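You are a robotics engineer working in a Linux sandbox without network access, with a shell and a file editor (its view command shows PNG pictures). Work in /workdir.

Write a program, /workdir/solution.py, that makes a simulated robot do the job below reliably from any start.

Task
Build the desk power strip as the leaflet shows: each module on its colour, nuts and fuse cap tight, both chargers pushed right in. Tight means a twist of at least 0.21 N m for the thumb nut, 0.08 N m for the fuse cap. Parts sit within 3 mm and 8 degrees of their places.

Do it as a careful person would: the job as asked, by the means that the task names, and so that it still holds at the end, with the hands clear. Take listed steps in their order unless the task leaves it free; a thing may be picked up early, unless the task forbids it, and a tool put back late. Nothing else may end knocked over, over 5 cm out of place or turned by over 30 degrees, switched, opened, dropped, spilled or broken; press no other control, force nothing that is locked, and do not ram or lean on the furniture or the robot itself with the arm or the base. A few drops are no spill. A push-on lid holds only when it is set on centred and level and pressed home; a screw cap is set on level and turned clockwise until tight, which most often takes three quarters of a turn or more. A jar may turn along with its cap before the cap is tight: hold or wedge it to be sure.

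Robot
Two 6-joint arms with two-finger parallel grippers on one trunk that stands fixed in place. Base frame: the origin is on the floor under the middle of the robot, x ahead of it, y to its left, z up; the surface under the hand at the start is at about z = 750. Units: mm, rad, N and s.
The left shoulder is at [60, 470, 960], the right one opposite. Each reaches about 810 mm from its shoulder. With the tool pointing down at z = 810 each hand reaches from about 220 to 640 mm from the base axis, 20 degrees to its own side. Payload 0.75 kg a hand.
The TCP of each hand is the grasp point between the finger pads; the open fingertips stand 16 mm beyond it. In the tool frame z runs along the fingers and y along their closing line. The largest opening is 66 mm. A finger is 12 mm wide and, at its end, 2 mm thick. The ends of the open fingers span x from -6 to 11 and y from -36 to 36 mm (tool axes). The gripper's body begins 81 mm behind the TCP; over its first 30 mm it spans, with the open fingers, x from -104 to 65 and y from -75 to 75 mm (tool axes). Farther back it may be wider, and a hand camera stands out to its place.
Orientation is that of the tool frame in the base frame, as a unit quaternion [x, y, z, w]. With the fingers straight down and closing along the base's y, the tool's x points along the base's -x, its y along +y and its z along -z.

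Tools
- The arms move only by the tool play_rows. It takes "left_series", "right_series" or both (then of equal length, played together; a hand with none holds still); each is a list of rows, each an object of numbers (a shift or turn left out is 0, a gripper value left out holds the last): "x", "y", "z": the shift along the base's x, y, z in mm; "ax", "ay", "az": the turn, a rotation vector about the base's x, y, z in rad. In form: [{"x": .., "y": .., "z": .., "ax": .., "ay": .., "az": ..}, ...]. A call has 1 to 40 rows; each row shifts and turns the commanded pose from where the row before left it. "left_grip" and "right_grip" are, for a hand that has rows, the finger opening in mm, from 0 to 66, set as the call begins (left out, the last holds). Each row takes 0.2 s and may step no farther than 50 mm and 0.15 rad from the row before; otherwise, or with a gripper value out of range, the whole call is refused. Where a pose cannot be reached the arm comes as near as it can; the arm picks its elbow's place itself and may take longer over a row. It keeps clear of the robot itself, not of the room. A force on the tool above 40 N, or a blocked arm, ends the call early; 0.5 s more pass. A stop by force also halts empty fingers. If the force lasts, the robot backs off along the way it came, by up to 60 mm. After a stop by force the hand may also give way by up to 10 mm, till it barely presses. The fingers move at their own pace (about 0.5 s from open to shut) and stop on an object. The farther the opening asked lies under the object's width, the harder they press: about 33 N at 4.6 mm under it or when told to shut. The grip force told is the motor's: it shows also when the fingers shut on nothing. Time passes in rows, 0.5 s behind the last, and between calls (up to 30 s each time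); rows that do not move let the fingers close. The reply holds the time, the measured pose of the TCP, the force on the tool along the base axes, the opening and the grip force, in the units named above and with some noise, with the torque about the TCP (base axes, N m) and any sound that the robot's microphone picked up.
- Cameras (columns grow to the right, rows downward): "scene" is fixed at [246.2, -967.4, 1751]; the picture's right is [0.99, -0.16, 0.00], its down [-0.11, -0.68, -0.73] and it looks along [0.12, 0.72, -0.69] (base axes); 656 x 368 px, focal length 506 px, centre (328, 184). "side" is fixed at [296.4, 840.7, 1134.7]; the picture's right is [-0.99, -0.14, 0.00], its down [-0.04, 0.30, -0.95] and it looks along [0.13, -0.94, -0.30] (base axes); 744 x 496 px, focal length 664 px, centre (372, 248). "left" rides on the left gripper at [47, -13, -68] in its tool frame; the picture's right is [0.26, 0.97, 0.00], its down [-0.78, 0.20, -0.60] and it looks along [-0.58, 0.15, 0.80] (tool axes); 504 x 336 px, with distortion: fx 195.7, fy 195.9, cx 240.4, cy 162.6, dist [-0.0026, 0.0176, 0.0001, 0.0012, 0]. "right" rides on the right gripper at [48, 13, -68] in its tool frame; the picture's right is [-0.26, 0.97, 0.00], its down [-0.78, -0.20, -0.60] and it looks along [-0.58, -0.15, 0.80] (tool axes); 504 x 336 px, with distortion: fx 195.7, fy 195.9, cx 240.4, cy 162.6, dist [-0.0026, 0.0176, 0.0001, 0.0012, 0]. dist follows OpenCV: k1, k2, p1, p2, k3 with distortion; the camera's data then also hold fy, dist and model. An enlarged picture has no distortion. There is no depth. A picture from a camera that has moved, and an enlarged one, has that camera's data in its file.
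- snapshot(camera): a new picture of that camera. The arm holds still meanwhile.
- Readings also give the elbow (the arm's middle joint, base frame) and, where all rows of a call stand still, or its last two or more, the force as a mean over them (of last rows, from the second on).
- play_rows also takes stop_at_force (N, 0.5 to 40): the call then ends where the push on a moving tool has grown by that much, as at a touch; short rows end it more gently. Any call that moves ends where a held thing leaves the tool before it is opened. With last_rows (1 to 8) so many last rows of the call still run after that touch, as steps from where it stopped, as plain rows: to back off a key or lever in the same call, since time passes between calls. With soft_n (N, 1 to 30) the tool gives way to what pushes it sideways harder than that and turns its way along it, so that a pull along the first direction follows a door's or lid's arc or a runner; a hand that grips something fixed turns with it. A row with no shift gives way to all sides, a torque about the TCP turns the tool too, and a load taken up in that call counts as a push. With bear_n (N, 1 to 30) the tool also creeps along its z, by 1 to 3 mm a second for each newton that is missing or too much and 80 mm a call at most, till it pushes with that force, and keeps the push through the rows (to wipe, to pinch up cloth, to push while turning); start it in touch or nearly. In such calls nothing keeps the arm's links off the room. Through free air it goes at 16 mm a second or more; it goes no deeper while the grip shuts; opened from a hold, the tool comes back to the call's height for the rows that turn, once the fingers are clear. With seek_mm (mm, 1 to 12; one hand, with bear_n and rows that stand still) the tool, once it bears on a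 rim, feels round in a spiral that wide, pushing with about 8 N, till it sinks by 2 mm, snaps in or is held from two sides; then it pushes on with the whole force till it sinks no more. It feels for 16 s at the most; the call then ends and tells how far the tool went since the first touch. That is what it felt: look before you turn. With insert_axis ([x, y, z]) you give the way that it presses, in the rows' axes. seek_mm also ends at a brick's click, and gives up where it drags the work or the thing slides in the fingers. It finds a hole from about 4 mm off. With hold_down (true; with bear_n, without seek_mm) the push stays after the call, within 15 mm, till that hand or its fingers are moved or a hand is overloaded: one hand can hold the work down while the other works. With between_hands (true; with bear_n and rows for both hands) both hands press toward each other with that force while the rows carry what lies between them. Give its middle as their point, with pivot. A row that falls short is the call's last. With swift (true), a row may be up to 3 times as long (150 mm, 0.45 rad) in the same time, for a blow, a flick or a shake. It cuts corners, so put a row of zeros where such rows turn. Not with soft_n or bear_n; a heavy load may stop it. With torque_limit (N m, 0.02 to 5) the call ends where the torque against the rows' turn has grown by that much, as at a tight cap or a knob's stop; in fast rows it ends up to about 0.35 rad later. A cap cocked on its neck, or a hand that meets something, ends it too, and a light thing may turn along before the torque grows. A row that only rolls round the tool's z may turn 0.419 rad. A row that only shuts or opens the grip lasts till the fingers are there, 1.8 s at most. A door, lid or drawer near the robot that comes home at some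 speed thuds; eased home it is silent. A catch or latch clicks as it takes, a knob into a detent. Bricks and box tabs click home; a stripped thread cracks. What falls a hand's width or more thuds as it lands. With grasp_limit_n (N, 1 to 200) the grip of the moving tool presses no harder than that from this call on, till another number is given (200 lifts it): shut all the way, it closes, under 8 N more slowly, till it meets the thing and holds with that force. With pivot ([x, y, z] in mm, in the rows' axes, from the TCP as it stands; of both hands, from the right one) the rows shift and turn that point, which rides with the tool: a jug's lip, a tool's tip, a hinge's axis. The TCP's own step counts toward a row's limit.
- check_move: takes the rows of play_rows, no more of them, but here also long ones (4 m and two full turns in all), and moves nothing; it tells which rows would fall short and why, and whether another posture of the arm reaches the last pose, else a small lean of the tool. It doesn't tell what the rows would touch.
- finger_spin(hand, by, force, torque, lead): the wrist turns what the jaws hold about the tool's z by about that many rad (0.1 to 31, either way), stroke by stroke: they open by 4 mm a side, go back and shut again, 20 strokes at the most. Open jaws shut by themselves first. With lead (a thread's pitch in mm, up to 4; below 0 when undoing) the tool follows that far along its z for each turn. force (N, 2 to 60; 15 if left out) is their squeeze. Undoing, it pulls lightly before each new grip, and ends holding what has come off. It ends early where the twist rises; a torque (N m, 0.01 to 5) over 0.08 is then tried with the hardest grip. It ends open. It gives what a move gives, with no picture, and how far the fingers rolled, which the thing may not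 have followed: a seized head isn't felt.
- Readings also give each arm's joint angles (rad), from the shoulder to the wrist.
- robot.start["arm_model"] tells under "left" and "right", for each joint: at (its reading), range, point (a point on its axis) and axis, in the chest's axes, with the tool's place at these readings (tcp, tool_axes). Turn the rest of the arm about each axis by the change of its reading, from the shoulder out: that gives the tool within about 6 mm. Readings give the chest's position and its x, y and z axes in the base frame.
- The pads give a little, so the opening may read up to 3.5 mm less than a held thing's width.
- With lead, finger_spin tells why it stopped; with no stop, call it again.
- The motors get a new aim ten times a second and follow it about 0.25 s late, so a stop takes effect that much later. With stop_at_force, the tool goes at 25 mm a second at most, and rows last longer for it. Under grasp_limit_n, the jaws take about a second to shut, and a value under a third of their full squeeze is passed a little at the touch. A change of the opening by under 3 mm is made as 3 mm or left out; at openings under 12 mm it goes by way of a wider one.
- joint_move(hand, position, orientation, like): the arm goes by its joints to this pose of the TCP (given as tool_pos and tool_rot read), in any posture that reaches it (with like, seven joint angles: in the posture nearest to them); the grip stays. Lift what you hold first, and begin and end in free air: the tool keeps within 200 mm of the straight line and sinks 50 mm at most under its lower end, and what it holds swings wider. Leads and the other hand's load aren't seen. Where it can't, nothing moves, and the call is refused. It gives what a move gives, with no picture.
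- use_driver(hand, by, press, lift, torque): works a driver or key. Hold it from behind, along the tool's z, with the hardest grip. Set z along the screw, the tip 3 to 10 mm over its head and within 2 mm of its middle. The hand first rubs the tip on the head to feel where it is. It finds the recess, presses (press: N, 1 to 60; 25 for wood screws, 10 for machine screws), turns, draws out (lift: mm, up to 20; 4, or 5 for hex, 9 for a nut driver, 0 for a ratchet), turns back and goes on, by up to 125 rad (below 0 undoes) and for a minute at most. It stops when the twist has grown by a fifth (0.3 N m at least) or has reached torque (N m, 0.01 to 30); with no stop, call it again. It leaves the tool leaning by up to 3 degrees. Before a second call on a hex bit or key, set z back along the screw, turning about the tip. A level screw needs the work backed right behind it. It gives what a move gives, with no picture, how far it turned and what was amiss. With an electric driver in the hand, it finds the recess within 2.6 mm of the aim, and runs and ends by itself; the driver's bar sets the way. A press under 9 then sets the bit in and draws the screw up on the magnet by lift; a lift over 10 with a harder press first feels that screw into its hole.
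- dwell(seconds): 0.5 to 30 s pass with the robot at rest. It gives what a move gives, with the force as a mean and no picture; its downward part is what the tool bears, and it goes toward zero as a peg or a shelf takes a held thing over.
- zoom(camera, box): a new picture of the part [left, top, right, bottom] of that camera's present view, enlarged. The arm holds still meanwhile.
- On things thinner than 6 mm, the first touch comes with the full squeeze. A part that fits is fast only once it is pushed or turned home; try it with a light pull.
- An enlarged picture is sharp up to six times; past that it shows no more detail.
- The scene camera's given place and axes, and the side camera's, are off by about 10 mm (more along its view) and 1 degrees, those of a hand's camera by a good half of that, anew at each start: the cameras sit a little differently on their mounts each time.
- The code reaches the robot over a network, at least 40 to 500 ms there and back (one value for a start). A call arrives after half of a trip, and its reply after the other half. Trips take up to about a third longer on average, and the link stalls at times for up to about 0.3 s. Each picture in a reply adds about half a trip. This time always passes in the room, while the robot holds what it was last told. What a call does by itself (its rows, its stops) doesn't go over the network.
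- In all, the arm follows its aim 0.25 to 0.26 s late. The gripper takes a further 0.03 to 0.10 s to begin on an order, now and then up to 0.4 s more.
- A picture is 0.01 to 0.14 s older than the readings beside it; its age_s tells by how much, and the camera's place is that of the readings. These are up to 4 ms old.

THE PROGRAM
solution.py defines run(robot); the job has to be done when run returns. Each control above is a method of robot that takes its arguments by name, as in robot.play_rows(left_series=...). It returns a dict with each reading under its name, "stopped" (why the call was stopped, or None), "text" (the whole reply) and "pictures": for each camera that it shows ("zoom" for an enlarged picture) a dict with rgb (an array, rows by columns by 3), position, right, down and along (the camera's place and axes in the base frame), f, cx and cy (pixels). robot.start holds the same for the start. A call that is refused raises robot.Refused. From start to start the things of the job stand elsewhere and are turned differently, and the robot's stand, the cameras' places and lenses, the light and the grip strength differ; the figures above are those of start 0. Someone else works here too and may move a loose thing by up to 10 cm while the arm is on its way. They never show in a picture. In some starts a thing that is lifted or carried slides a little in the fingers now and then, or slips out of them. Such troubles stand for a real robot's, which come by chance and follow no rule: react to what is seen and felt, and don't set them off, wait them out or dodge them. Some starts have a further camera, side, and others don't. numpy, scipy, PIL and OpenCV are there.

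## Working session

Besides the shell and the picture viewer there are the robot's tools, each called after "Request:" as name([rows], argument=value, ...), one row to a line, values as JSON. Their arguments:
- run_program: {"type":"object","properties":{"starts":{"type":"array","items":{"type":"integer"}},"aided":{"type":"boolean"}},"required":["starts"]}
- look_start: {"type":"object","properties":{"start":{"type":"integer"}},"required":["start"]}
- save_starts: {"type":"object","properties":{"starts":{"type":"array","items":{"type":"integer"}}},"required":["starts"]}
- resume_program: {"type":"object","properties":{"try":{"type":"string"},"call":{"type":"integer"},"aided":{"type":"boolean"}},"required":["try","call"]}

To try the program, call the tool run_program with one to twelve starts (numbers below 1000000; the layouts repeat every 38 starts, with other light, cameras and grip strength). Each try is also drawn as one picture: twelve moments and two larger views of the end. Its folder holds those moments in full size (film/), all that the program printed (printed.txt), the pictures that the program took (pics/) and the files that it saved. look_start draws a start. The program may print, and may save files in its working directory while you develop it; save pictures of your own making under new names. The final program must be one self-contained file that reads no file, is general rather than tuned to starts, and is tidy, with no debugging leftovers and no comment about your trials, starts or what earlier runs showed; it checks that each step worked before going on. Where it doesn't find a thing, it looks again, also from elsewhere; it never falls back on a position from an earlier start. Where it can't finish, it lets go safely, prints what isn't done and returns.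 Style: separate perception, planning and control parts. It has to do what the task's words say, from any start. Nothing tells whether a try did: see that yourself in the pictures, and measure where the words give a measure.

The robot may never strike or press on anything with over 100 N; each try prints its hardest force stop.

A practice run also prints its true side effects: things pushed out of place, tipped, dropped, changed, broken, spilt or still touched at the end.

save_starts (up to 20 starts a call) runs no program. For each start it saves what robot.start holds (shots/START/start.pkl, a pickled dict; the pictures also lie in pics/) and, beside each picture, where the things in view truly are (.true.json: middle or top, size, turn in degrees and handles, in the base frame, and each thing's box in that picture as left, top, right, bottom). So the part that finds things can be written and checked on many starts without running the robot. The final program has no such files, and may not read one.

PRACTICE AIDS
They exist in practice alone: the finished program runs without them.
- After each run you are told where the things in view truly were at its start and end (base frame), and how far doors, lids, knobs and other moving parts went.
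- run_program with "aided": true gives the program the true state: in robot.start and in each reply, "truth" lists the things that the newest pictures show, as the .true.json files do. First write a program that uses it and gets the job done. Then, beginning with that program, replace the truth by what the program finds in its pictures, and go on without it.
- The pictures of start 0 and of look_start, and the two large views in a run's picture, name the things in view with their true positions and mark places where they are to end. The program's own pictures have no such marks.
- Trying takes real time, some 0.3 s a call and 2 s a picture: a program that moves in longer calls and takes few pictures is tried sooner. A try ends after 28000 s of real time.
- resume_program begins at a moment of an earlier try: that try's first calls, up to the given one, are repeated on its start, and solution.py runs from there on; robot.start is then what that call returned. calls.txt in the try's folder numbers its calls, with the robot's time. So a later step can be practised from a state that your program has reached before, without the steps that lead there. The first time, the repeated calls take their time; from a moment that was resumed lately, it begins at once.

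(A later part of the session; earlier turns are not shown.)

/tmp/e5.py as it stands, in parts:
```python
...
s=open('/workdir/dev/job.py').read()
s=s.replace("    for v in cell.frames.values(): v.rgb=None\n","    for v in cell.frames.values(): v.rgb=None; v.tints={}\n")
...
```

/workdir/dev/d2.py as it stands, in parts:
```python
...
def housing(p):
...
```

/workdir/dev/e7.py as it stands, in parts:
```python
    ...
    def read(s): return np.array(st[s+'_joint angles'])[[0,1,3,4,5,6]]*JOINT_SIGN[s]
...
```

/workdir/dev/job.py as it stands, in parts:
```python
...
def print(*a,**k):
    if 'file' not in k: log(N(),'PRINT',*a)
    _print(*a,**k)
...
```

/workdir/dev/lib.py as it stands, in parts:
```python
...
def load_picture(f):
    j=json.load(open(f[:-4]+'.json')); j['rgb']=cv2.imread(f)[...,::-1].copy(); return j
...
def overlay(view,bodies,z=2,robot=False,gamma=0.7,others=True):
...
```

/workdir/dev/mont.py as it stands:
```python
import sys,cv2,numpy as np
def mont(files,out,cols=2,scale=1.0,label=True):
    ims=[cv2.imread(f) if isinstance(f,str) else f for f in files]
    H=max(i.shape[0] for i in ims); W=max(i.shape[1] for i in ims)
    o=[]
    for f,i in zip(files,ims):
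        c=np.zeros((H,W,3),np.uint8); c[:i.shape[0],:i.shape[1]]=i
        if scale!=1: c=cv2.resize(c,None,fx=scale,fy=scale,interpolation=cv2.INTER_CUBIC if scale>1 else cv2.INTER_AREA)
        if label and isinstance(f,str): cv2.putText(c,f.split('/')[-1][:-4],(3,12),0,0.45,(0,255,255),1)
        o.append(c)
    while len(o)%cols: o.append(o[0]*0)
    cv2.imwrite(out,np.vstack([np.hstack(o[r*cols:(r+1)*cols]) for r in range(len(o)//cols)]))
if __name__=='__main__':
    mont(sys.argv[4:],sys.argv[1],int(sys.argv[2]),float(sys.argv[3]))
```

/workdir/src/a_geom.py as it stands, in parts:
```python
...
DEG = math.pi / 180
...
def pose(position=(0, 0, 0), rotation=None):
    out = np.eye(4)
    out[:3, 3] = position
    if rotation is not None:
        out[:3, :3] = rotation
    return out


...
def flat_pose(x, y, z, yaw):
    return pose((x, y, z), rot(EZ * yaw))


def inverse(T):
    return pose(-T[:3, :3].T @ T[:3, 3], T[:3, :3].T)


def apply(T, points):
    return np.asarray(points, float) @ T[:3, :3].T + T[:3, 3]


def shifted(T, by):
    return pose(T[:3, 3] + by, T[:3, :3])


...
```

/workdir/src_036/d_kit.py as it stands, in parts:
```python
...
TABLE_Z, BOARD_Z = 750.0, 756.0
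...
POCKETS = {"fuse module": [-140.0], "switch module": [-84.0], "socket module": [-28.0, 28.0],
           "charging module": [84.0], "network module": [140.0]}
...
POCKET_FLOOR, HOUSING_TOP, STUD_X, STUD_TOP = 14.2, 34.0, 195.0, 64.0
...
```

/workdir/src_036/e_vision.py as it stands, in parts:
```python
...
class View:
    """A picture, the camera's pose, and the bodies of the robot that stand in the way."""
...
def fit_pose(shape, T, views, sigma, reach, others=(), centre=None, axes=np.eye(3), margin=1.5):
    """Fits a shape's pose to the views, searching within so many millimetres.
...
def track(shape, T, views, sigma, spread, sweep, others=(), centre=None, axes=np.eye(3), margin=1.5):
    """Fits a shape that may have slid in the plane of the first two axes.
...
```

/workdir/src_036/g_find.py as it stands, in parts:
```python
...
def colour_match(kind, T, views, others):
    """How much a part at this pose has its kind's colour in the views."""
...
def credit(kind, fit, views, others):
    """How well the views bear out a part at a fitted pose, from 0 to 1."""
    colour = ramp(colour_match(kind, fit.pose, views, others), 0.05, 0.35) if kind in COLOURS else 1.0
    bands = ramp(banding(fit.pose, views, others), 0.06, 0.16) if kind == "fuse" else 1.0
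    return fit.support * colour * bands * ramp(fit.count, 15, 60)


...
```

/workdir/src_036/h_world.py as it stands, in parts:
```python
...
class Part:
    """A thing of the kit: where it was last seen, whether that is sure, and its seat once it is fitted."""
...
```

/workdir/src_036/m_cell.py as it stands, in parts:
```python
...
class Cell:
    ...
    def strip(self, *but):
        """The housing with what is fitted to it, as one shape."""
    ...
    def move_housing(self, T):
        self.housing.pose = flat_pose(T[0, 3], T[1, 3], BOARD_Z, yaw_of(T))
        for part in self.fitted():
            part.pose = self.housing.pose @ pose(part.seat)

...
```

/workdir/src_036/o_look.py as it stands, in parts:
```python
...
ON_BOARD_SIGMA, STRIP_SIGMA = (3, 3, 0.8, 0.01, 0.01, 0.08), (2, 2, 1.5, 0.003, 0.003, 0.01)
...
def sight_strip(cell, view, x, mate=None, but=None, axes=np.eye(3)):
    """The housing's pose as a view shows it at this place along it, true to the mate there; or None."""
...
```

View /tmp/m.png

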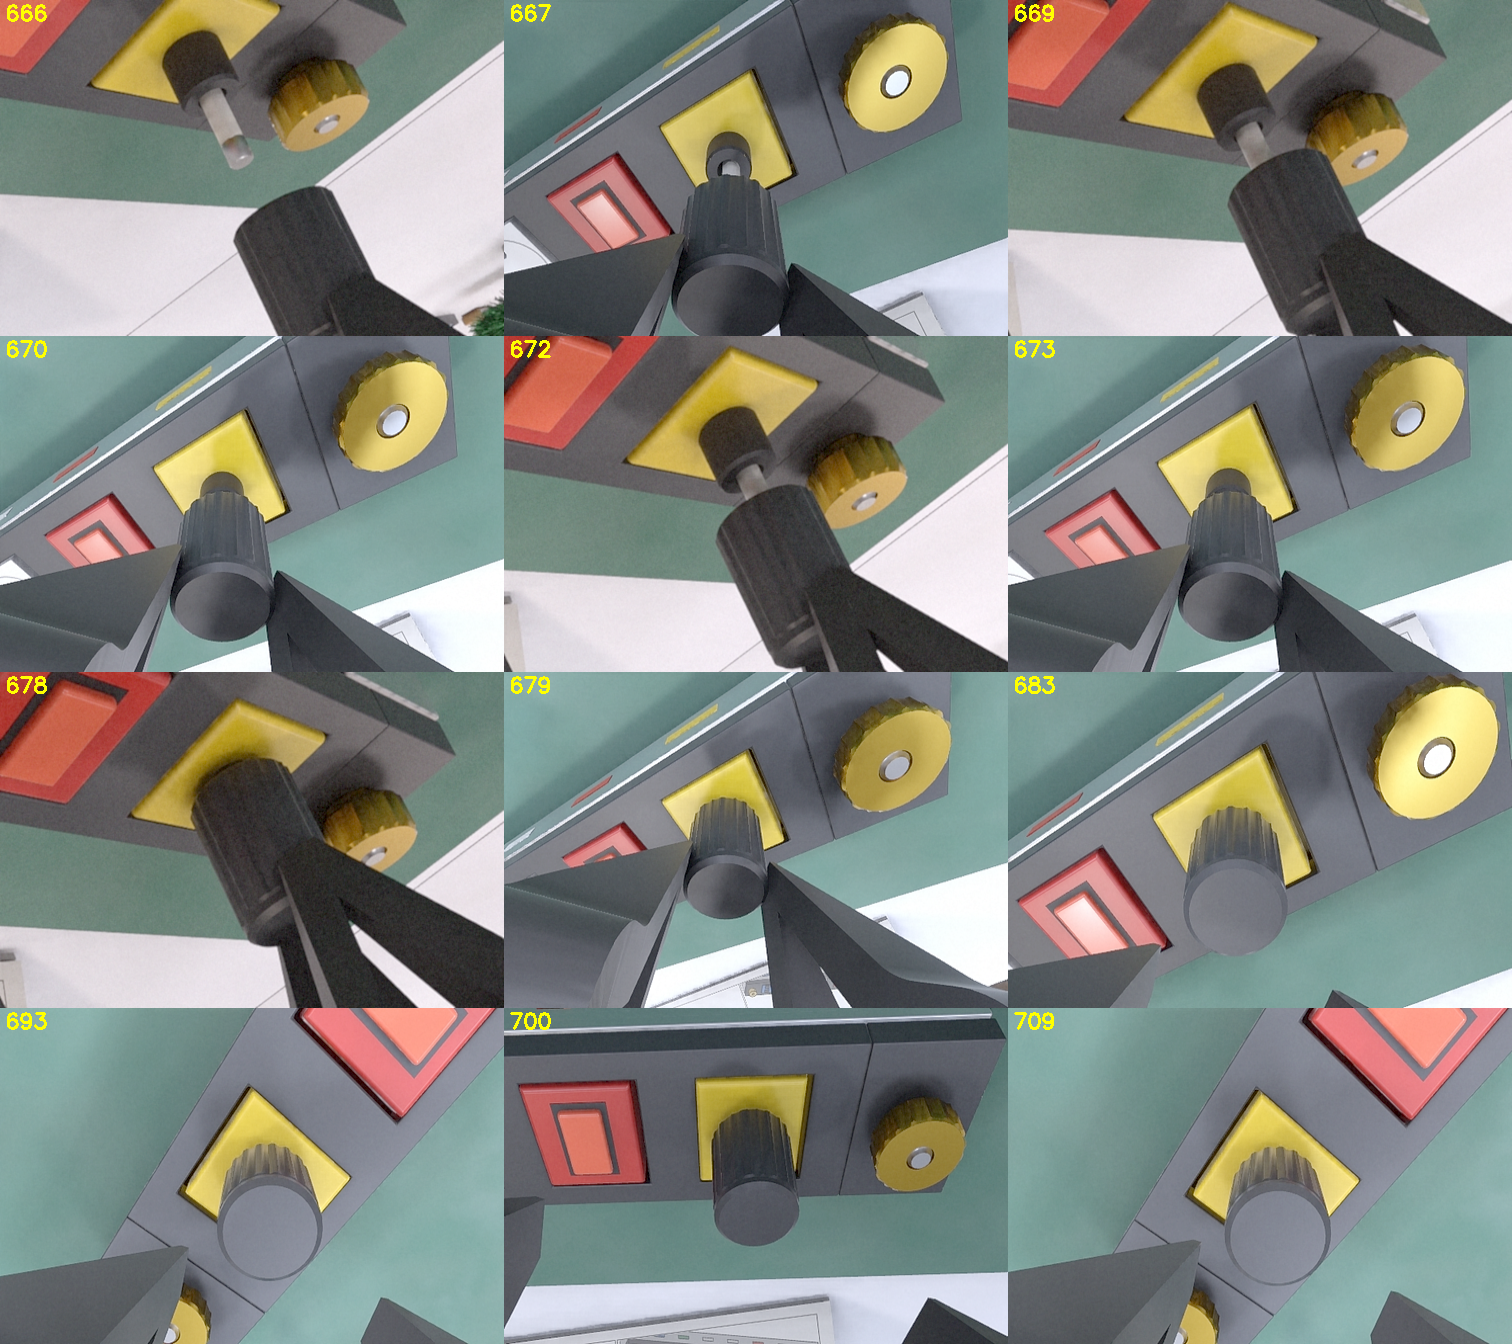

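```bash
cd /workdir; cat src/e_vision.py; sed -n 1,75p src/f_rig.py; cat dev/lib.py
```

```text
# ======================================================================================
# Perception: pictures, and poses fitted to the edges in them.
# ======================================================================================

def ramp(values, none, full):
    return np.clip((values - none) / (full - none), 0, 1)


def greenness(rgb):
    """How much each pixel looks like the board."""
    r, g, b = np.moveaxis(np.log(cv2.blur(rgb, (3, 3)).astype(np.float32) + 8), -1, 0)
    return np.clip((np.minimum(g - r, 3 * (g - b)) - 0.12) / 0.15, 0, 1)


def likeness(colour, rgb, board_light):
    """How much these pixel values look like a colour, from 0 to 1."""
    r, g, b = np.moveaxis(np.log(rgb + 8), -1, 0)
    light = rgb.mean(-1) / board_light
    grey = ramp(np.abs(r - g), 0.3, 0.17) * ramp(np.abs(b - g), 0.4, 0.25)
    return {"yellow": ramp(g - b, 0.45, 0.75) * ramp(r - g, -0.15, 0) * ramp(r - g, 0.8, 0.55),
            "red": ramp(r - g, 0.5, 0.8),
            "green": ramp(g - r, 0.4, 0.6) * ramp(g - b, 0.22, 0.42),
            "blue": ramp(b - g, 0.2, 0.4),
            "white": grey * ramp(light, 0.9, 1.5),
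            "black": grey * ramp(light, 1.1, 0.7)}[colour]


class View:
    """A picture, the camera's pose, and the bodies of the robot that stand in the way."""

    jitter = 1.2e-3  # the angle by which the camera's aim may be off

    def __init__(self, picture, camera):
        self.camera = camera
        self.rgb = picture["rgb"]
        self.size = np.array(self.rgb.shape[1::-1])
        axes = np.c_[picture["right"], picture["down"], picture["along"]]
        self.read = pose(picture["position"], Rotation.from_matrix(axes).as_matrix())
        self.pose = self.read
        self.focal = np.array([picture["f"], picture.get("fy", picture["f"])])
        self.centre = np.array([picture["cx"], picture["cy"]]) - 0.5
        self.dist = picture.get("dist")
        self.joints, self.openings = {}, {}
        self.robot, self.tints = [], {}

    @property
    def eye(self):
        return self.pose[:3, 3]

    def smooth(self):
        return cv2.GaussianBlur(self.rgb.astype(np.float32), (0, 0), 0.7)

    def field(self, blur):
        """Where edges are and which way they run: the gradient's doubled angle, blurred."""
        gx, gy = cv2.Sobel(self.smooth, -1, 1, 0) / 8, cv2.Sobel(self.smooth, -1, 0, 1) / 8
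        xx, yy, xy = (gx * gx).sum(2), (gy * gy).sum(2), (gx * gy).sum(2)
        return cv2.GaussianBlur(np.dstack([xx - yy, 2 * xy]) / (xx + yy + 25)[..., None], (0, 0), blur)

    def colour_at(self, colour, points):
        """How much the picture shows a colour at each of these points."""
        if colour not in self.tints:
            sample = self.rgb[::4, ::4]
            board = sample[greenness(sample) > 0.7]
            light = np.median(board.mean(1)) if len(board) > 200 else 65.0
            self.tints[colour] = likeness(colour, self.smooth, light)
        return self.look_up(self.tints[colour], self.project(points))

    def move(self, by):
        """Moves the camera, with the fingers before it."""
        self.pose = by @ self.pose
        self.robot[:2] = [(shape, by @ T) for shape, T in self.robot[:2]]

    def project(self, points):
        """Pixels of points; what lies behind the camera lands far outside the picture."""
        local = (points - self.eye) @ self.pose[:3, :3]
        depth = local[..., 2:]
        flat = np.where(depth > 5, np.clip(local[..., :2] / np.maximum(depth, 5), -9, 9), 9)
        if self.dist is not None:
            k1, k2, p1, p2, k3 = self.dist
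            x, y = flat[..., :1], flat[..., 1:]
            r2 = np.minimum(x * x + y * y, 4)
            skew = np.concatenate([2 * p1 * x * y + p2 * (r2 + 2 * x * x),
                                   p1 * (r2 + 2 * y * y) + 2 * p2 * x * y], -1)
            flat = flat * (1 + r2 * (k1 + r2 * (k2 + r2 * k3))) + skew
        return flat * self.focal + self.centre

    def inside(self, pixels, border=2):
        return ((pixels >= border) & (pixels <= self.size - 1 - border)).all(-1)

    def look_up(self, image, pixels):
        """The image's values at the pixels, zero outside of it."""
        index = np.clip(np.rint(pixels).astype(int), 0, self.size - 1)
        values = image[index[..., 1], index[..., 0]]
        return values * self.inside(pixels, 0).reshape(values.shape[:pixels.ndim - 1] + (1,) * (image.ndim - 2))

    def scale(self, point):
        """Pixels a millimetre at this point."""
        return self.focal[0] / max(20.0, (point - self.eye) @ self.pose[:3, 2])

    def shows(self, points, others=(), margin=1.5):
        """Which points are in the picture, with neither the robot nor the other bodies before them."""
        shown = self.inside(self.project(points))
        for bodies, grow in ((self.robot, margin), (others, -0.1)):
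            for shape, T in bodies:
                if shown.any():
                    back = inverse(T)
                    shown[shown] = ~shape.hides(apply(back, points[shown]), apply(back, self.eye), grow)
        return shown


def visible_edges(view, shape, T, others=(), margin=1.5, most=400):
    """Places, tangents and weights of the shape's edge points that the view shows."""
    eye = apply(inverse(T), view.eye)
    points, tangents, weights = shape.edges(eye)
    kept = np.flatnonzero((weights > 0) & view.inside(view.project(apply(T, points))))
    kept = kept[::1 + len(kept) // (2 * most)]
    kept = kept[~shape.hides(points[kept], eye, -0.15)]
    kept = kept[view.shows(apply(T, points[kept]), others, margin)]
    return apply(T, points[kept]), tangents[kept] @ T[:3, :3].T, weights[kept]


class Match:
    """For each visible edge point of a shape, the nearest edges in the picture, across it."""

    def __init__(self, view, shape, T, reach, others=(), margin=1.5):
        """reach is how far to search, in pixels."""
        self.view = view
        self.points, tangents, self.weights = visible_edges(view, shape, T, others, margin)
        self.count = len(self.points)
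        self.across = unit(cross(self.points - view.eye, tangents))
        if self.count:
            self._measure(tangents, reach)

    def _measure(self, tangents, reach):
        view = self.view
        pixels = view.project(self.points)
        along = unit(view.project(self.points + 0.1 * tangents) - pixels)
        normal = np.c_[-along[:, 1], along[:, 0]]
        gain = ((view.project(self.points + 0.1 * self.across) - pixels) * normal).sum(1) / 0.1
        self.across *= np.sign(gain)[:, None]
        self.gain = np.maximum(np.abs(gain), 1e-3)
        step = 0.5 if reach < 8 else 1.0
        offsets = np.arange(-reach - 2 * step, reach + 2.1 * step, step)
        profile = 0
        for slide in (-1.5, 0, 1.5):
            at = ((pixels + slide * along)[:, None] + offsets[:, None] * normal[:, None]).astype(np.float32)
            profile += cv2.remap(view.smooth, at[..., 0], at[..., 1], cv2.INTER_LINEAR,
                                 borderMode=cv2.BORDER_REPLICATE) / 3
        slope = np.linalg.norm(profile[:, 2:] - profile[:, :-2], axis=2) / (2 * step)
        before, here, after = slope[:, :-2], slope[:, 1:-1], slope[:, 2:]
        peaks = np.where((here >= before) & (here > after), here, 0)
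        best = np.argsort(-peaks, axis=1)[:, :4]
        shift = 0.5 * step * (before - after) / np.minimum(before - 2 * here + after, -1e-6)
        self.offsets = np.take_along_axis(offsets[2:-2] + np.clip(shift, -step, step), best, 1)
        self.strengths = np.clip((np.take_along_axis(peaks, best, 1) - 1.5) / 8, 0, 1) ** 0.5

    def rates(self, centre):
        """Pixels that each point moves across its edge as the shape shifts and turns about centre."""
        return np.c_[self.across, cross(self.points - centre, self.across)] * self.gain[:, None]

    def weigh(self, moved, width):
        """The offsets left to the likeliest edges once the points have moved, and the trust in them."""
        left = self.offsets - moved[:, None]
        trust = self.strengths / (1 + (left / (width + 0.12 * self.gain[:, None])) ** 2) ** 2
        rows, best = np.arange(self.count), trust.argmax(1)
        return left[rows, best], trust[rows, best]

    def precision(self):
        """Each point's weight as a measurement; the points of one picture err together."""
        return self.weights / (0.35 ** 2 + (0.12 * self.gain) ** 2) * min(1.0, 40 / self.weights.sum())


def solve(terms, information, offset, widths):
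    """The step of the unknowns that best fits the matches, given their prior.

    A term is a match and how far its points move with each unknown. Returns the step and
    the share of the edges that then lie on edges in the pictures.
    """
    step = np.zeros(len(offset))
    for width in widths:
        total, pull, found, count = information.copy(), -information @ (offset + step), 0.0, 1e-9
        for match, rates in terms:
            left, trust = match.weigh(rates @ step, width)
            weighted = rates.T * (trust * match.precision())
            total += weighted @ rates
            pull += weighted @ left
            share = min(1.0, 60 / match.weights.sum())
            found += share * match.weights @ match.weigh(rates @ step, 1.2)[1]
            count += share * match.weights.sum()
        step += np.linalg.solve(total, pull)
    return step, found / count


Fit = collections.namedtuple("Fit", "pose support count")


def fit_pose(shape, T, views, sigma, reach, others=(), centre=None, axes=np.eye(3), margin=1.5):
    """Fits a shape's pose to the views, searching within so many millimetres.

    The prior is T with the standard deviations sigma (shift, turn; in the given axes) about
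    centre, a point of the shape.
    """
    pivot = pose(shape.centre if centre is None else centre)
    now = prior = T @ pivot
    frame, aims = np.kron(np.eye(2), axes), np.zeros((len(views), 2))
    information = np.diag(np.r_[np.zeros(6), np.repeat([view.jitter for view in views], 2) ** -2])
    information[:6, :6] = frame @ np.diag(np.array(sigma, float) ** -2) @ frame.T
    for share in (1.0, 0.6, 0.3, 0.0):
        terms, widest = [], 0
        for k, view in enumerate(views):
            pixels = min(24.0, 2.5 + share * reach * view.scale(now[:3, 3]))
            seen = swung(now @ inverse(pivot), view.eye, view.pose[:3, :2] @ aims[k])
            match = Match(view, shape, seen, pixels, others, margin)
            if match.count > 3:
                rates = np.zeros((match.count, len(information)))
                rates[:, :6] = match.rates(now[:3, 3])
                rates[:, 6 + 2 * k:8 + 2 * k] = match.rates(view.eye)[:, 3:] @ view.pose[:3, :2]
                terms.append((match, rates))
                widest = max(widest, pixels)
        offset = np.r_[difference(now, prior), aims.ravel()]
        step, support = solve(terms, information, offset, np.geomspace(max(widest, 1), 0.9 + share, 6))
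        now, aims = nudged(now, step[:6]), aims + step[6:].reshape(aims.shape)
    return Fit(now @ inverse(pivot), support, sum(match.count for match, _ in terms))


def edge_directions(view, points, tangents, weights):
    """What the view's field holds where these edge points lie on edges, weighted to a sum of one."""
    along = unit(view.project(points + 0.5 * tangents) - view.project(points))
    doubled = np.c_[along[:, 1] ** 2 - along[:, 0] ** 2, -2 * along[:, 0] * along[:, 1]]
    return doubled * weights[:, None] / weights.sum()


def promising(shape, starts, shifts, views, step, others=(), count=3, margin=1.5, colour=None):
    """Of the start poses, each shifted in all ways (or all its own), the few that fit the views best."""
    shifts = np.broadcast_to(shifts, (len(starts), *shifts.shape[-2:]))
    scores = np.zeros(shifts.shape[:2])
    for view in views:
        blur = 0.45 * step * view.scale(apply(starts[0], shape.centre))
        field = view.field(max(1.0, 1.4 ** round(math.log(blur, 1.4))))
        for T, ways, score in zip(starts, shifts[:, :, None], scores):
            points, tangents, weights = visible_edges(view, shape, T, others, margin, max(70, int(shape.radius)))
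            if len(points) > 8:
                found = view.look_up(field, view.project(points + ways))
                score += (found * edge_directions(view, points, tangents, weights)).sum((1, 2))
            if len(points) > 8 and colour:
                inside = 0.8 * points[::4] + 0.2 * apply(T, shape.centre)
                score += 0.25 * view.colour_at(colour, inside + ways).mean(1)
    best = []
    for _ in range(count):
        k, n = np.unravel_index(scores.argmax(), scores.shape)
        best.append(shifted(starts[k], shifts[k, n]))
        alike = [norm(difference(T, starts[k])[3:]) * shape.radius < 3 * step for T in starts]
        scores[np.ix_(alike, np.linalg.norm(shifts[k] - shifts[k, n], axis=1) < 1.6 * step)] = -np.inf
    return best


def steps_within(spread, step):
    count = int(spread / step)
    return np.arange(-count, count + 1) * step


def best_fit(fits, favour=0.0):
    """The fit that the edges bear out best; one that is mostly out of sight counts for less."""
    support, count = np.array([(fit.support, fit.count) for fit in fits]).T
    support[0] += favour
    return fits[int(np.argmax(support * np.minimum(1.0, (count + 1) / (0.8 * count.max() + 1)) ** 0.4))]


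def track(shape, T, views, sigma, spread, sweep, others=(), centre=None, axes=np.eye(3), margin=1.5):
    """Fits a shape that may have slid in the plane of the first two axes.

    It may have gone by spread along them and turned by sweep about the third. A fit that lies
    away from T has to be clearly the better one.
    """
    centre = shape.centre if centre is None else centre
    step = max(1.5, spread / 7)
    angles = steps_within(sweep, max(sweep / 4, 1.5 * step / shape.radius))
    starts = [swung(T, apply(T, centre), angle * axes[:, 2]) for angle in angles]
    shifts = np.array(list(itertools.product(steps_within(spread, step), repeat=2))) @ axes[:, :2].T
    starts = [T] + promising(shape, starts, shifts, views, step, others, 2, margin)
    return best_fit([fit_pose(shape, start, views, sigma, 1.5 * step, others, centre, axes, margin)
                     for start in starts], 0.03)


# ======================================================================================
# Perception: what the readings of the arms and the cameras are off by.
# ======================================================================================

def tool_reading(reply, side):
    return pose(reply[side + "_tool_pos"], Rotation.from_quat(reply[side + "_tool_rot"]).as_matrix())


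class Rig:
    """The errors of each arm's joint zeros and camera mount, and of the fixed cameras' poses."""

    BLOCKS = {"left": slice(0, 12), "right": slice(12, 24), "scene": slice(24, 30), "side": slice(30, 36)}
    ARM_SIGMA = np.r_[np.array([0.5, 0.5, 0.5, 2.0, 2.0, 3.5]) * DEG, 5, 5, 5, np.full(3, 0.5 * DEG)]
    FIXED_SIGMA = np.r_[15, 15, 25, np.full(3, 1.2 * DEG)]
    SIGMA = np.r_[ARM_SIGMA, ARM_SIGMA, FIXED_SIGMA, FIXED_SIGMA]
    PLANAR = np.eye(6)[:, [0, 1, 5]]

    def __init__(self, start):
        self.errors = np.zeros(len(self.SIGMA))
        self.mounts = {side: inverse(tool_reading(start, side)) @ View(start["pictures"][side], side).read
                       for side in SIDES}

    def zeros(self, side):
        return self.errors[self.BLOCKS[side]][:6]

    def mount(self, side):
        """The hand camera's true pose in the tool's frame."""
        return self.mounts[side] @ nudged(np.eye(4), self.errors[self.BLOCKS[side]][6:])

    def view(self, picture, camera, readings):
        view = View(picture, camera)
        for side in SIDES:
            tool = view.read @ inverse(self.mounts[side]) if side == camera else tool_reading(readings, side)
            view.joints[side] = joints_for(side, tool)
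            view.openings[side] = readings[side + "_opening"]
        self.place(view)
        return view

    def tool(self, view, side):
        """Where a hand was when the picture was taken."""
        return forward(side, view.joints[side] + self.zeros(side))

    def place(self, view):
        """Gives a view its true pose and the robot's bodies, as far as they are known by now."""
        if view.camera in SIDES:
            view.pose = self.tool(view, view.camera) @ self.mount(view.camera)
        else:
            view.pose = view.read @ nudged(np.eye(4), self.errors[self.BLOCKS[view.camera]])
        view.robot = [TRUNK, *FEET.values()]
        for side in SIDES:
            bodies = arm_bodies(side, view.joints[side] + self.zeros(side), view.openings[side])
            view.robot = bodies[:2] + view.robot if side == view.camera else view.robot + bodies

    def _rates(self, view):
        """How the camera shifts and turns about its eye with each of the errors."""
        rates = np.zeros((6, len(self.errors)))
        block = np.kron(np.eye(2), view.pose[:3, :3])
        if view.camera in SIDES:
            q = view.joints[view.camera] + self.zeros(view.camera)
            block = np.c_[jacobian(view.camera, q, view.eye), block]
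        rates[:, self.BLOCKS[view.camera]] = block
        return rates

    def agree_with(self, locks, board):
        """Sets the errors so that the views, each locked onto the kit by itself, agree on the board."""
        size = len(self.errors)
        prior = np.diag(np.r_[self.SIGMA, 100, 100, 0.3] ** -2.0)
        for width in (100, 30, 10, 5, 3, 3):
            total, pull = prior.copy(), -prior @ np.r_[self.errors, 0, 0, 0]
            for view, in_kit in locks:
                self.place(view)
                left = difference(board @ in_kit, view.pose)
                carried = np.eye(6)
import sys; sys.path.insert(0,"/workdir/dev")
import glob,json,pickle,os,sys,time
for _f in sorted(glob.glob('/workdir/src/[a-z]_*.py')): exec(compile(open(_f).read(),_f,'exec'))
from mont import mont
np.set_printoptions(suppress=True,linewidth=200,precision=2)
def load_picture(f):
    j=json.load(open(f[:-4]+'.json')); j['rgb']=cv2.imread(f)[...,::-1].copy(); return j
def things(i):
    th=[]
    for f in sorted(glob.glob(f'/workdir/shots/{i%38}/pics/*.true.json')):
        for t in json.load(open(f))['things']:
            if 'tilt' in t and all(t['centre']!=u['centre'] for u in th): th.append(t)
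    return th
def overlay(view,bodies,z=2,robot=False,gamma=0.7,others=True):
    im=cv2.resize((255*(view.rgb[...,::-1]/255.)**gamma).astype(np.uint8),None,fx=z,fy=z,interpolation=cv2.INTER_CUBIC)
    def dots(P,c):
        for p in (view.project(P)+0.5)*z-0.5:
            if abs(p).max()<5000: cv2.circle(im,tuple(np.round(p*4).astype(int)),3,c,-1,cv2.LINE_AA,2)
    for k,(sh,T) in enumerate(bodies):
        dots(visible_edges(view,sh,T,[b for j,b in enumerate(bodies) if j!=k and others])[0],(255,0,255))
    if robot:
        for sh,T in view.robot: dots(apply(T,sh.skin[np.abs(sh.normals).sum(1)==0]),(0,255,255))
    return im
exec(open('/workdir/dev/harness.py').read().replace("LOG=open('dev.txt','a')","LOG=sys.stdout"))
def calls(run):
    f=open(run+'/log.pkl','rb'); out=[]
    while True:
        try: out.append(pickle.load(f))
        except Exception: return out
def view_at(run,n,cell=None):
    """rebuilds the view of call n"""
    L=calls(run); cs=sorted(int(os.path.basename(f)[1:-4]) for f in glob.glob(run+'/c*.pkl'))
    if cell is None: cell,_=load(run+'/c%d.pkl'%max(c for c in cs if c<n))
    rd=dict(cell.link.readings)
    for e in L:
        if e['n']<=n: rd.update({k:v for k,v in e.items() if k!='pictures'})
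    e=[e for e in L if e['n']==n][0]; cam=e['call'][1]['camera']; pic=dict(list(e['pictures'].values())[0])
    order=[x['n'] for x in L if x['pictures']]
    fs=sorted(glob.glob(run+'/pics/*.png'),key=lambda f:int(os.path.basename(f).split('_')[0]))
    for f in fs:
        j=json.load(open(f[:-4]+'.json'))
        if np.allclose(j['position'],pic['position'],atol=.051) and abs(j['f']-pic['f'])<.06 and abs(j['cx']-pic['cx'])<.06: pic['rgb']=cv2.imread(f)[...,::-1].copy(); break
    v=cell.rig.view(pic,cam,rd); v.n=n; return cell,v
```

```bash
cd /workdir; cat src/j_stance.py; sed -n 1,60p src/d_kit.py
```

```text
# ======================================================================================
# Planning: where a hand stands to look, to turn a screw part, and to hold the strip down.
# ======================================================================================

DOWN = np.diag([-1.0, 1.0, -1.0])
SIGHT_MARK = np.array([12.0, 0.0, 22.0])
FINGERTIP = np.array([3.3, 0.0, 16.0])


def leaned(roll, lean, sideways):
    """The tool's rotation: down, rolled, then leaned ahead and to the side by so many degrees."""
    return rot((sideways * DEG, -lean * DEG, 0)) @ about_z(roll * DEG) @ DOWN


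ATTITUDES = np.array([pose(rotation=leaned(roll, lean, sideways)) for roll in range(-150, 181, 30)
                      for lean in (-30, -15, 0, 15, 30, 45, 60) for sideways in (-50, -33, -16, 0, 16, 33, 50)])


def ahead_of(side, point):
    """The frame at a point whose x leads level away from the shoulder."""
    return flat_pose(*point, math.atan2(*(point - SHOULDER[side])[1::-1]))


def watching(mount, distance):
    """The shift of the tool off a target that its camera is to see just beyond the fingertips."""
    eye = mount[:3, 3]
    return pose(-eye - distance * unit(SIGHT_MARK - eye))


def vantage(side, mount, point, wishes, distances, obstacles, screens):
    """A pose from which the hand's camera sees a point past the screens, nearly from a wished direction."""
    tools = np.concatenate([ahead_of(side, point) @ ATTITUDES @ watching(mount, far) for far in distances])
    eyes = (tools @ mount)[:, :3, 3]
    astray = np.arccos(np.clip(unit(eyes - point) @ np.transpose(wishes), -1, 1)).min(1)
    costs = 4 * astray ** 2 + np.linalg.norm(eyes - point, axis=1) / 300 + 0.3 * strain(side, tools, 15)
    ball, best = around(point, 7.0), (np.inf, None)
    for k in np.argsort(costs)[:min(250, np.isfinite(costs).sum())]:
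        if costs[k] >= best[0]:
            break
        hidden = np.zeros(len(ball), bool)
        for shape, T in screens:
            hidden |= shape.hides(apply(inverse(T), ball), apply(inverse(T), eyes[k]), 0.0)
        cost = costs[k] + 4 * hidden.mean()
        if cost < best[0] and clearance(arm_bodies(side, joints_for(side, tools[k]), OPEN), obstacles, 25.0) > 20:
            best = cost, tools[k]
    return best[1]


# A hand's grasp on a screw part, and the spins of that grasp at which a stroke begins and ends.
Stroke = collections.namedtuple("Stroke", "side grasp first last")
STROKE_SPARE = 10.0


def best_stroke(part, obstacles):
    """The longest clockwise stroke with the least lean that a hand can make on a part, or None."""
    step, best = 5 * DEG, (0.0, None)
    spins = np.array([turn(-EZ * k * step) for k in range(72)])
    for side, grasp in itertools.product(SIDES, GRASPS[part.kind][:9]):
        tools = part.pose @ spins @ grasp.tool
        fine = np.isfinite(strain(side, tools, 3) + strain(side, pose(20 * EZ) @ tools))
        weight = 1 / (1 + ((math.pi - tilt_of(grasp.tool)) / 0.25) ** 2)
        if fine.sum() * weight > best[0]:
            for k in np.flatnonzero(fine):
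                fine[k] = clearance(gripper_bodies(side, tools[k], grasp.width + STROKE_SPARE), obstacles, 4.0) > 2
            for first in np.flatnonzero(fine & ~np.roll(fine, 1)):
                count = min(np.roll(fine, -first).argmin() - 2, 62)
                if count * weight > best[0]:
                    best = count * weight, Stroke(side, grasp, -(first + 0.5) * step, -(first + 0.5 + count) * step)
    return best[1]


def pressing_pose(side, points, obstacles):
    """The pose in which a shut hand best presses down on one of the points, or None."""
    tools = np.concatenate([ahead_of(side, point) @ ATTITUDES for point in points]) @ pose(-FINGERTIP)
    lean = np.arccos(np.clip(-tools[:, 2, 2], -1, 1))
    strains = strain(side, tools, 8) + strain(side, pose(HOVER * EZ) @ tools)
    costs = np.where(lean < 40 * DEG, 6 * lean ** 2 + strains, np.inf)
    for k in np.argsort(costs)[:min(150, np.isfinite(costs).sum())]:
        if clearance(arm_bodies(side, joints_for(side, shifted(tools[k], 8 * EZ)), 0.0), obstacles, 6.0) > 4:
            return tools[k]
    return None


# ======================================================================================
# The kit and the robot as shapes. A part's frame has its origin under its middle.
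# ======================================================================================

TABLE_Z, BOARD_Z = 750.0, 756.0
BOARD_SIZE = np.array([800.0, 340.0])
POCKETS = {"fuse module": [-140.0], "switch module": [-84.0], "socket module": [-28.0, 28.0],
           "charging module": [84.0], "network module": [140.0]}
POCKET_XS = sorted(x for xs in POCKETS.values() for x in xs)
POCKET_FLOOR, HOUSING_TOP, STUD_X, STUD_TOP = 14.2, 34.0, 195.0, 64.0
MODULE_TOP, NECK_TOP, COVER_THICKNESS = 34.0, 48.0, 12.0
PIN_Y, PIN_LENGTH = 9.5, 14.0
ON_BOARD = {"housing": (0, 35, 0), "cover": (0, 130, 0)}
STANDS = {"charger": ((270, 95), (345, 95)), "fuse": ((270, 10),)}
IN_STAND = {"charger": 2.0, "fuse": 0.0}
FUSE_STAND = (9.0, 0.0, 10.0)
COLOURS = {"fuse module": "yellow", "switch module": "red", "socket module": "white", "charging module": "green",
           "network module": "blue", "nut": "yellow", "fuse": "white", "cap": "black", "charger": "black"}
ROUND = ("nut", "fuse", "cap")

# How a part goes in: what it goes on or into, and the heights in the housing at which it
# begins to enter, at which the hand lets go of it, and at which it ends.
Fitting = collections.namedtuple("Fitting", "mate entry left rest")
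FITTINGS = {**dict.fromkeys(POCKETS, Fitting(None, HOUSING_TOP, POCKET_FLOOR, POCKET_FLOOR)),
            "cover": Fitting("stud", STUD_TOP, 48.0, HOUSING_TOP),
            "nut": Fitting("stud", STUD_TOP, 54.7, HOUSING_TOP + COVER_THICKNESS),
            "fuse": Fitting("fuse module", POCKET_FLOOR + NECK_TOP, 48.0, 48.0),
            "cap": Fitting("fuse module", POCKET_FLOOR + NECK_TOP, 53.3, 49.0),
            "charger": Fitting("socket module", POCKET_FLOOR + MODULE_TOP, 34.2, 34.2)}

# A thread's pitch, the twist that the task asks for, and the twist to aim at, in N m.
Thread = collections.namedtuple("Thread", "pitch tight aim")
THREADS = {"nut": Thread(1.25, 0.21, 0.38), "cap": Thread(3.0, 0.08, 0.2)}

# The rotations in which a part lies still, and those in which it is mostly found.
UPRIGHT, ON_SIDE, ON_EDGE, UPSIDE_DOWN = np.eye(3), rot(-90 * DEG * EY), rot(90 * DEG * EX), rot(math.pi * EY)
RESTS = {"nut": (UPRIGHT, UPSIDE_DOWN, ON_SIDE), "fuse": (ON_SIDE,), "cap": (UPRIGHT, ON_SIDE, UPSIDE_DOWN),
         "charger": (ON_SIDE, ON_EDGE, UPSIDE_DOWN), "cover": (UPRIGHT,),
         **{kind: (UPRIGHT, ON_SIDE, ON_EDGE, UPSIDE_DOWN) for kind in POCKETS}}
USUAL_RESTS = {kind: rests[:2 if kind in ("nut", "cap") else 1] for kind, rests in RESTS.items()}


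def board_shape():
    """The board with the stands of the chargers and the fuse."""
    shape = Shape(6.0, 60.0)
    shape.block((0, 0, -3), (*BOARD_SIZE, 6), 1.0, top=2.0, sides=0, bottom=0.6)
    shape.spacing, shape.grain = 3.0, 8.0
    for x, y in STANDS["charger"]:
        shape.block((x, y, 8), (36, 44, 16), top=0.7, sides=0.7, bottom=0.4)
    shape.tube(*STANDS["fuse"][0], *FUSE_STAND, bottom=0.5)
    return shape


def ladder(shape, opening, low, high):
    """The bars of a frame with six openings."""
    middle, height = (low + high) / 2, high - low
    for sign in (-1, 1):
        shape.box((0, sign * (29 + opening[1] / 2) / 2, middle), (430, 29 - opening[1] / 2, height))
```

```bash
cd /workdir; export OMP_NUM_THREADS=1; cat > dev/t60.py <<'EOF'
exec(open('/workdir/dev/lib.py').read())
class C(Cell):
    def __init__(s):
        s.hands={}; s.board,s.housing,s.leaflet=Part('board'),Part('housing'),Part('leaflet'); s.parts=[]
def make(x,y,yaw,capz=53.3):
    c=C(); c.housing.pose=flat_pose(x,y,BOARD_Z,yaw*DEG)
    def add(k,x,z):
        p=Part(k); p.seat=np.array([x,0,z]); c.parts.append(p); return p
    for k,xs in POCKETS.items():
        for xx in xs: add(k,xx,POCKET_FLOOR)
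    add('cover',0,HOUSING_TOP); add('nut',-STUD_X,46); add('nut',STUD_X,46); add('fuse',-140,48); cap=add('cap',-140,capz)
    c.move_housing(c.housing.pose); return c,cap
if __name__=='__main__':
  ims=[]
  for n in (683,693,700,709,726,742):
    v=View(load_picture(f'runs/036_start154/pics/{n}_zoom.png'),'left')
    c,cap=make(454.5,-76.5,-89.2)
    # bring the camera on to the strip
    best=None
    for dx in (-20,0,20):
      for dy in (-20,0,20):
        f=track(c.strip(),shifted(c.housing.pose,np.array([dx,dy,0.])),[v],(10,10,6,.05,.05,.08),16,0.1,[],(-140,0,45))
        if best is None or f.support*min(1,f.count/150)>best.support*min(1,best.count/150): best=f
    v.pose=c.housing.pose@inverse(best.pose)@v.pose
    frame=sight_strip(c,v,-140,but=cap)
    fs=track(c.strip(cap),c.housing.pose,[v],STRIP_SIGMA,14,0.04,[cap.body],(-140,0,45))
    others=[(c.strip(cap),frame if frame is not None else fs.pose)]
    fit=fit_pose(cap.shape,others[0][1]@pose(cap.seat),[v],(0.6,0.6,3,0.004,0.004,0.01),4,others)
    print(n,'lock %.2f'%best.support,'strip %.2f'%fs.support,'cap sup %.2f'%fit.support,fit.count,'colour %.2f'%colour_match('cap',fit.pose,[v],others),'credit %.2f'%credit('cap',fit,[v],others),(apply(inverse(others[0][1]),fit.pose[:3,3])-cap.seat).round(1))
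    ims.append(overlay(v,[(cap.shape,fit.pose)]+others,1))
  mont(ims,'/tmp/m.png',3)
EOF
python3 dev/t60.py
```

```text
683 lock 0.56 strip 0.55 cap sup 0.78 192 colour 0.44 credit 0.78 [ 0.  -0.5  0.5]
693 lock 0.68 strip 0.61 cap sup 0.89 183 colour 0.12 credit 0.21 [ 0.4 -0.1  1.3]
700 lock 0.66 strip 0.65 cap sup 0.75 200 colour 0.96 credit 0.75 [-0.  -0.4 -0.2]
709 lock 0.68 strip 0.60 cap sup 0.88 185 colour 0.10 credit 0.14 [0.3 0.  0.3]
726 lock 0.68 strip 0.61 cap sup 0.89 185 colour 0.16 credit 0.32 [0.3 0.  0.4]
742 lock 0.66 strip 0.55 cap sup 0.90 184 colour 0.18 credit 0.39 [ 0.3  0.1 -0. ]
```

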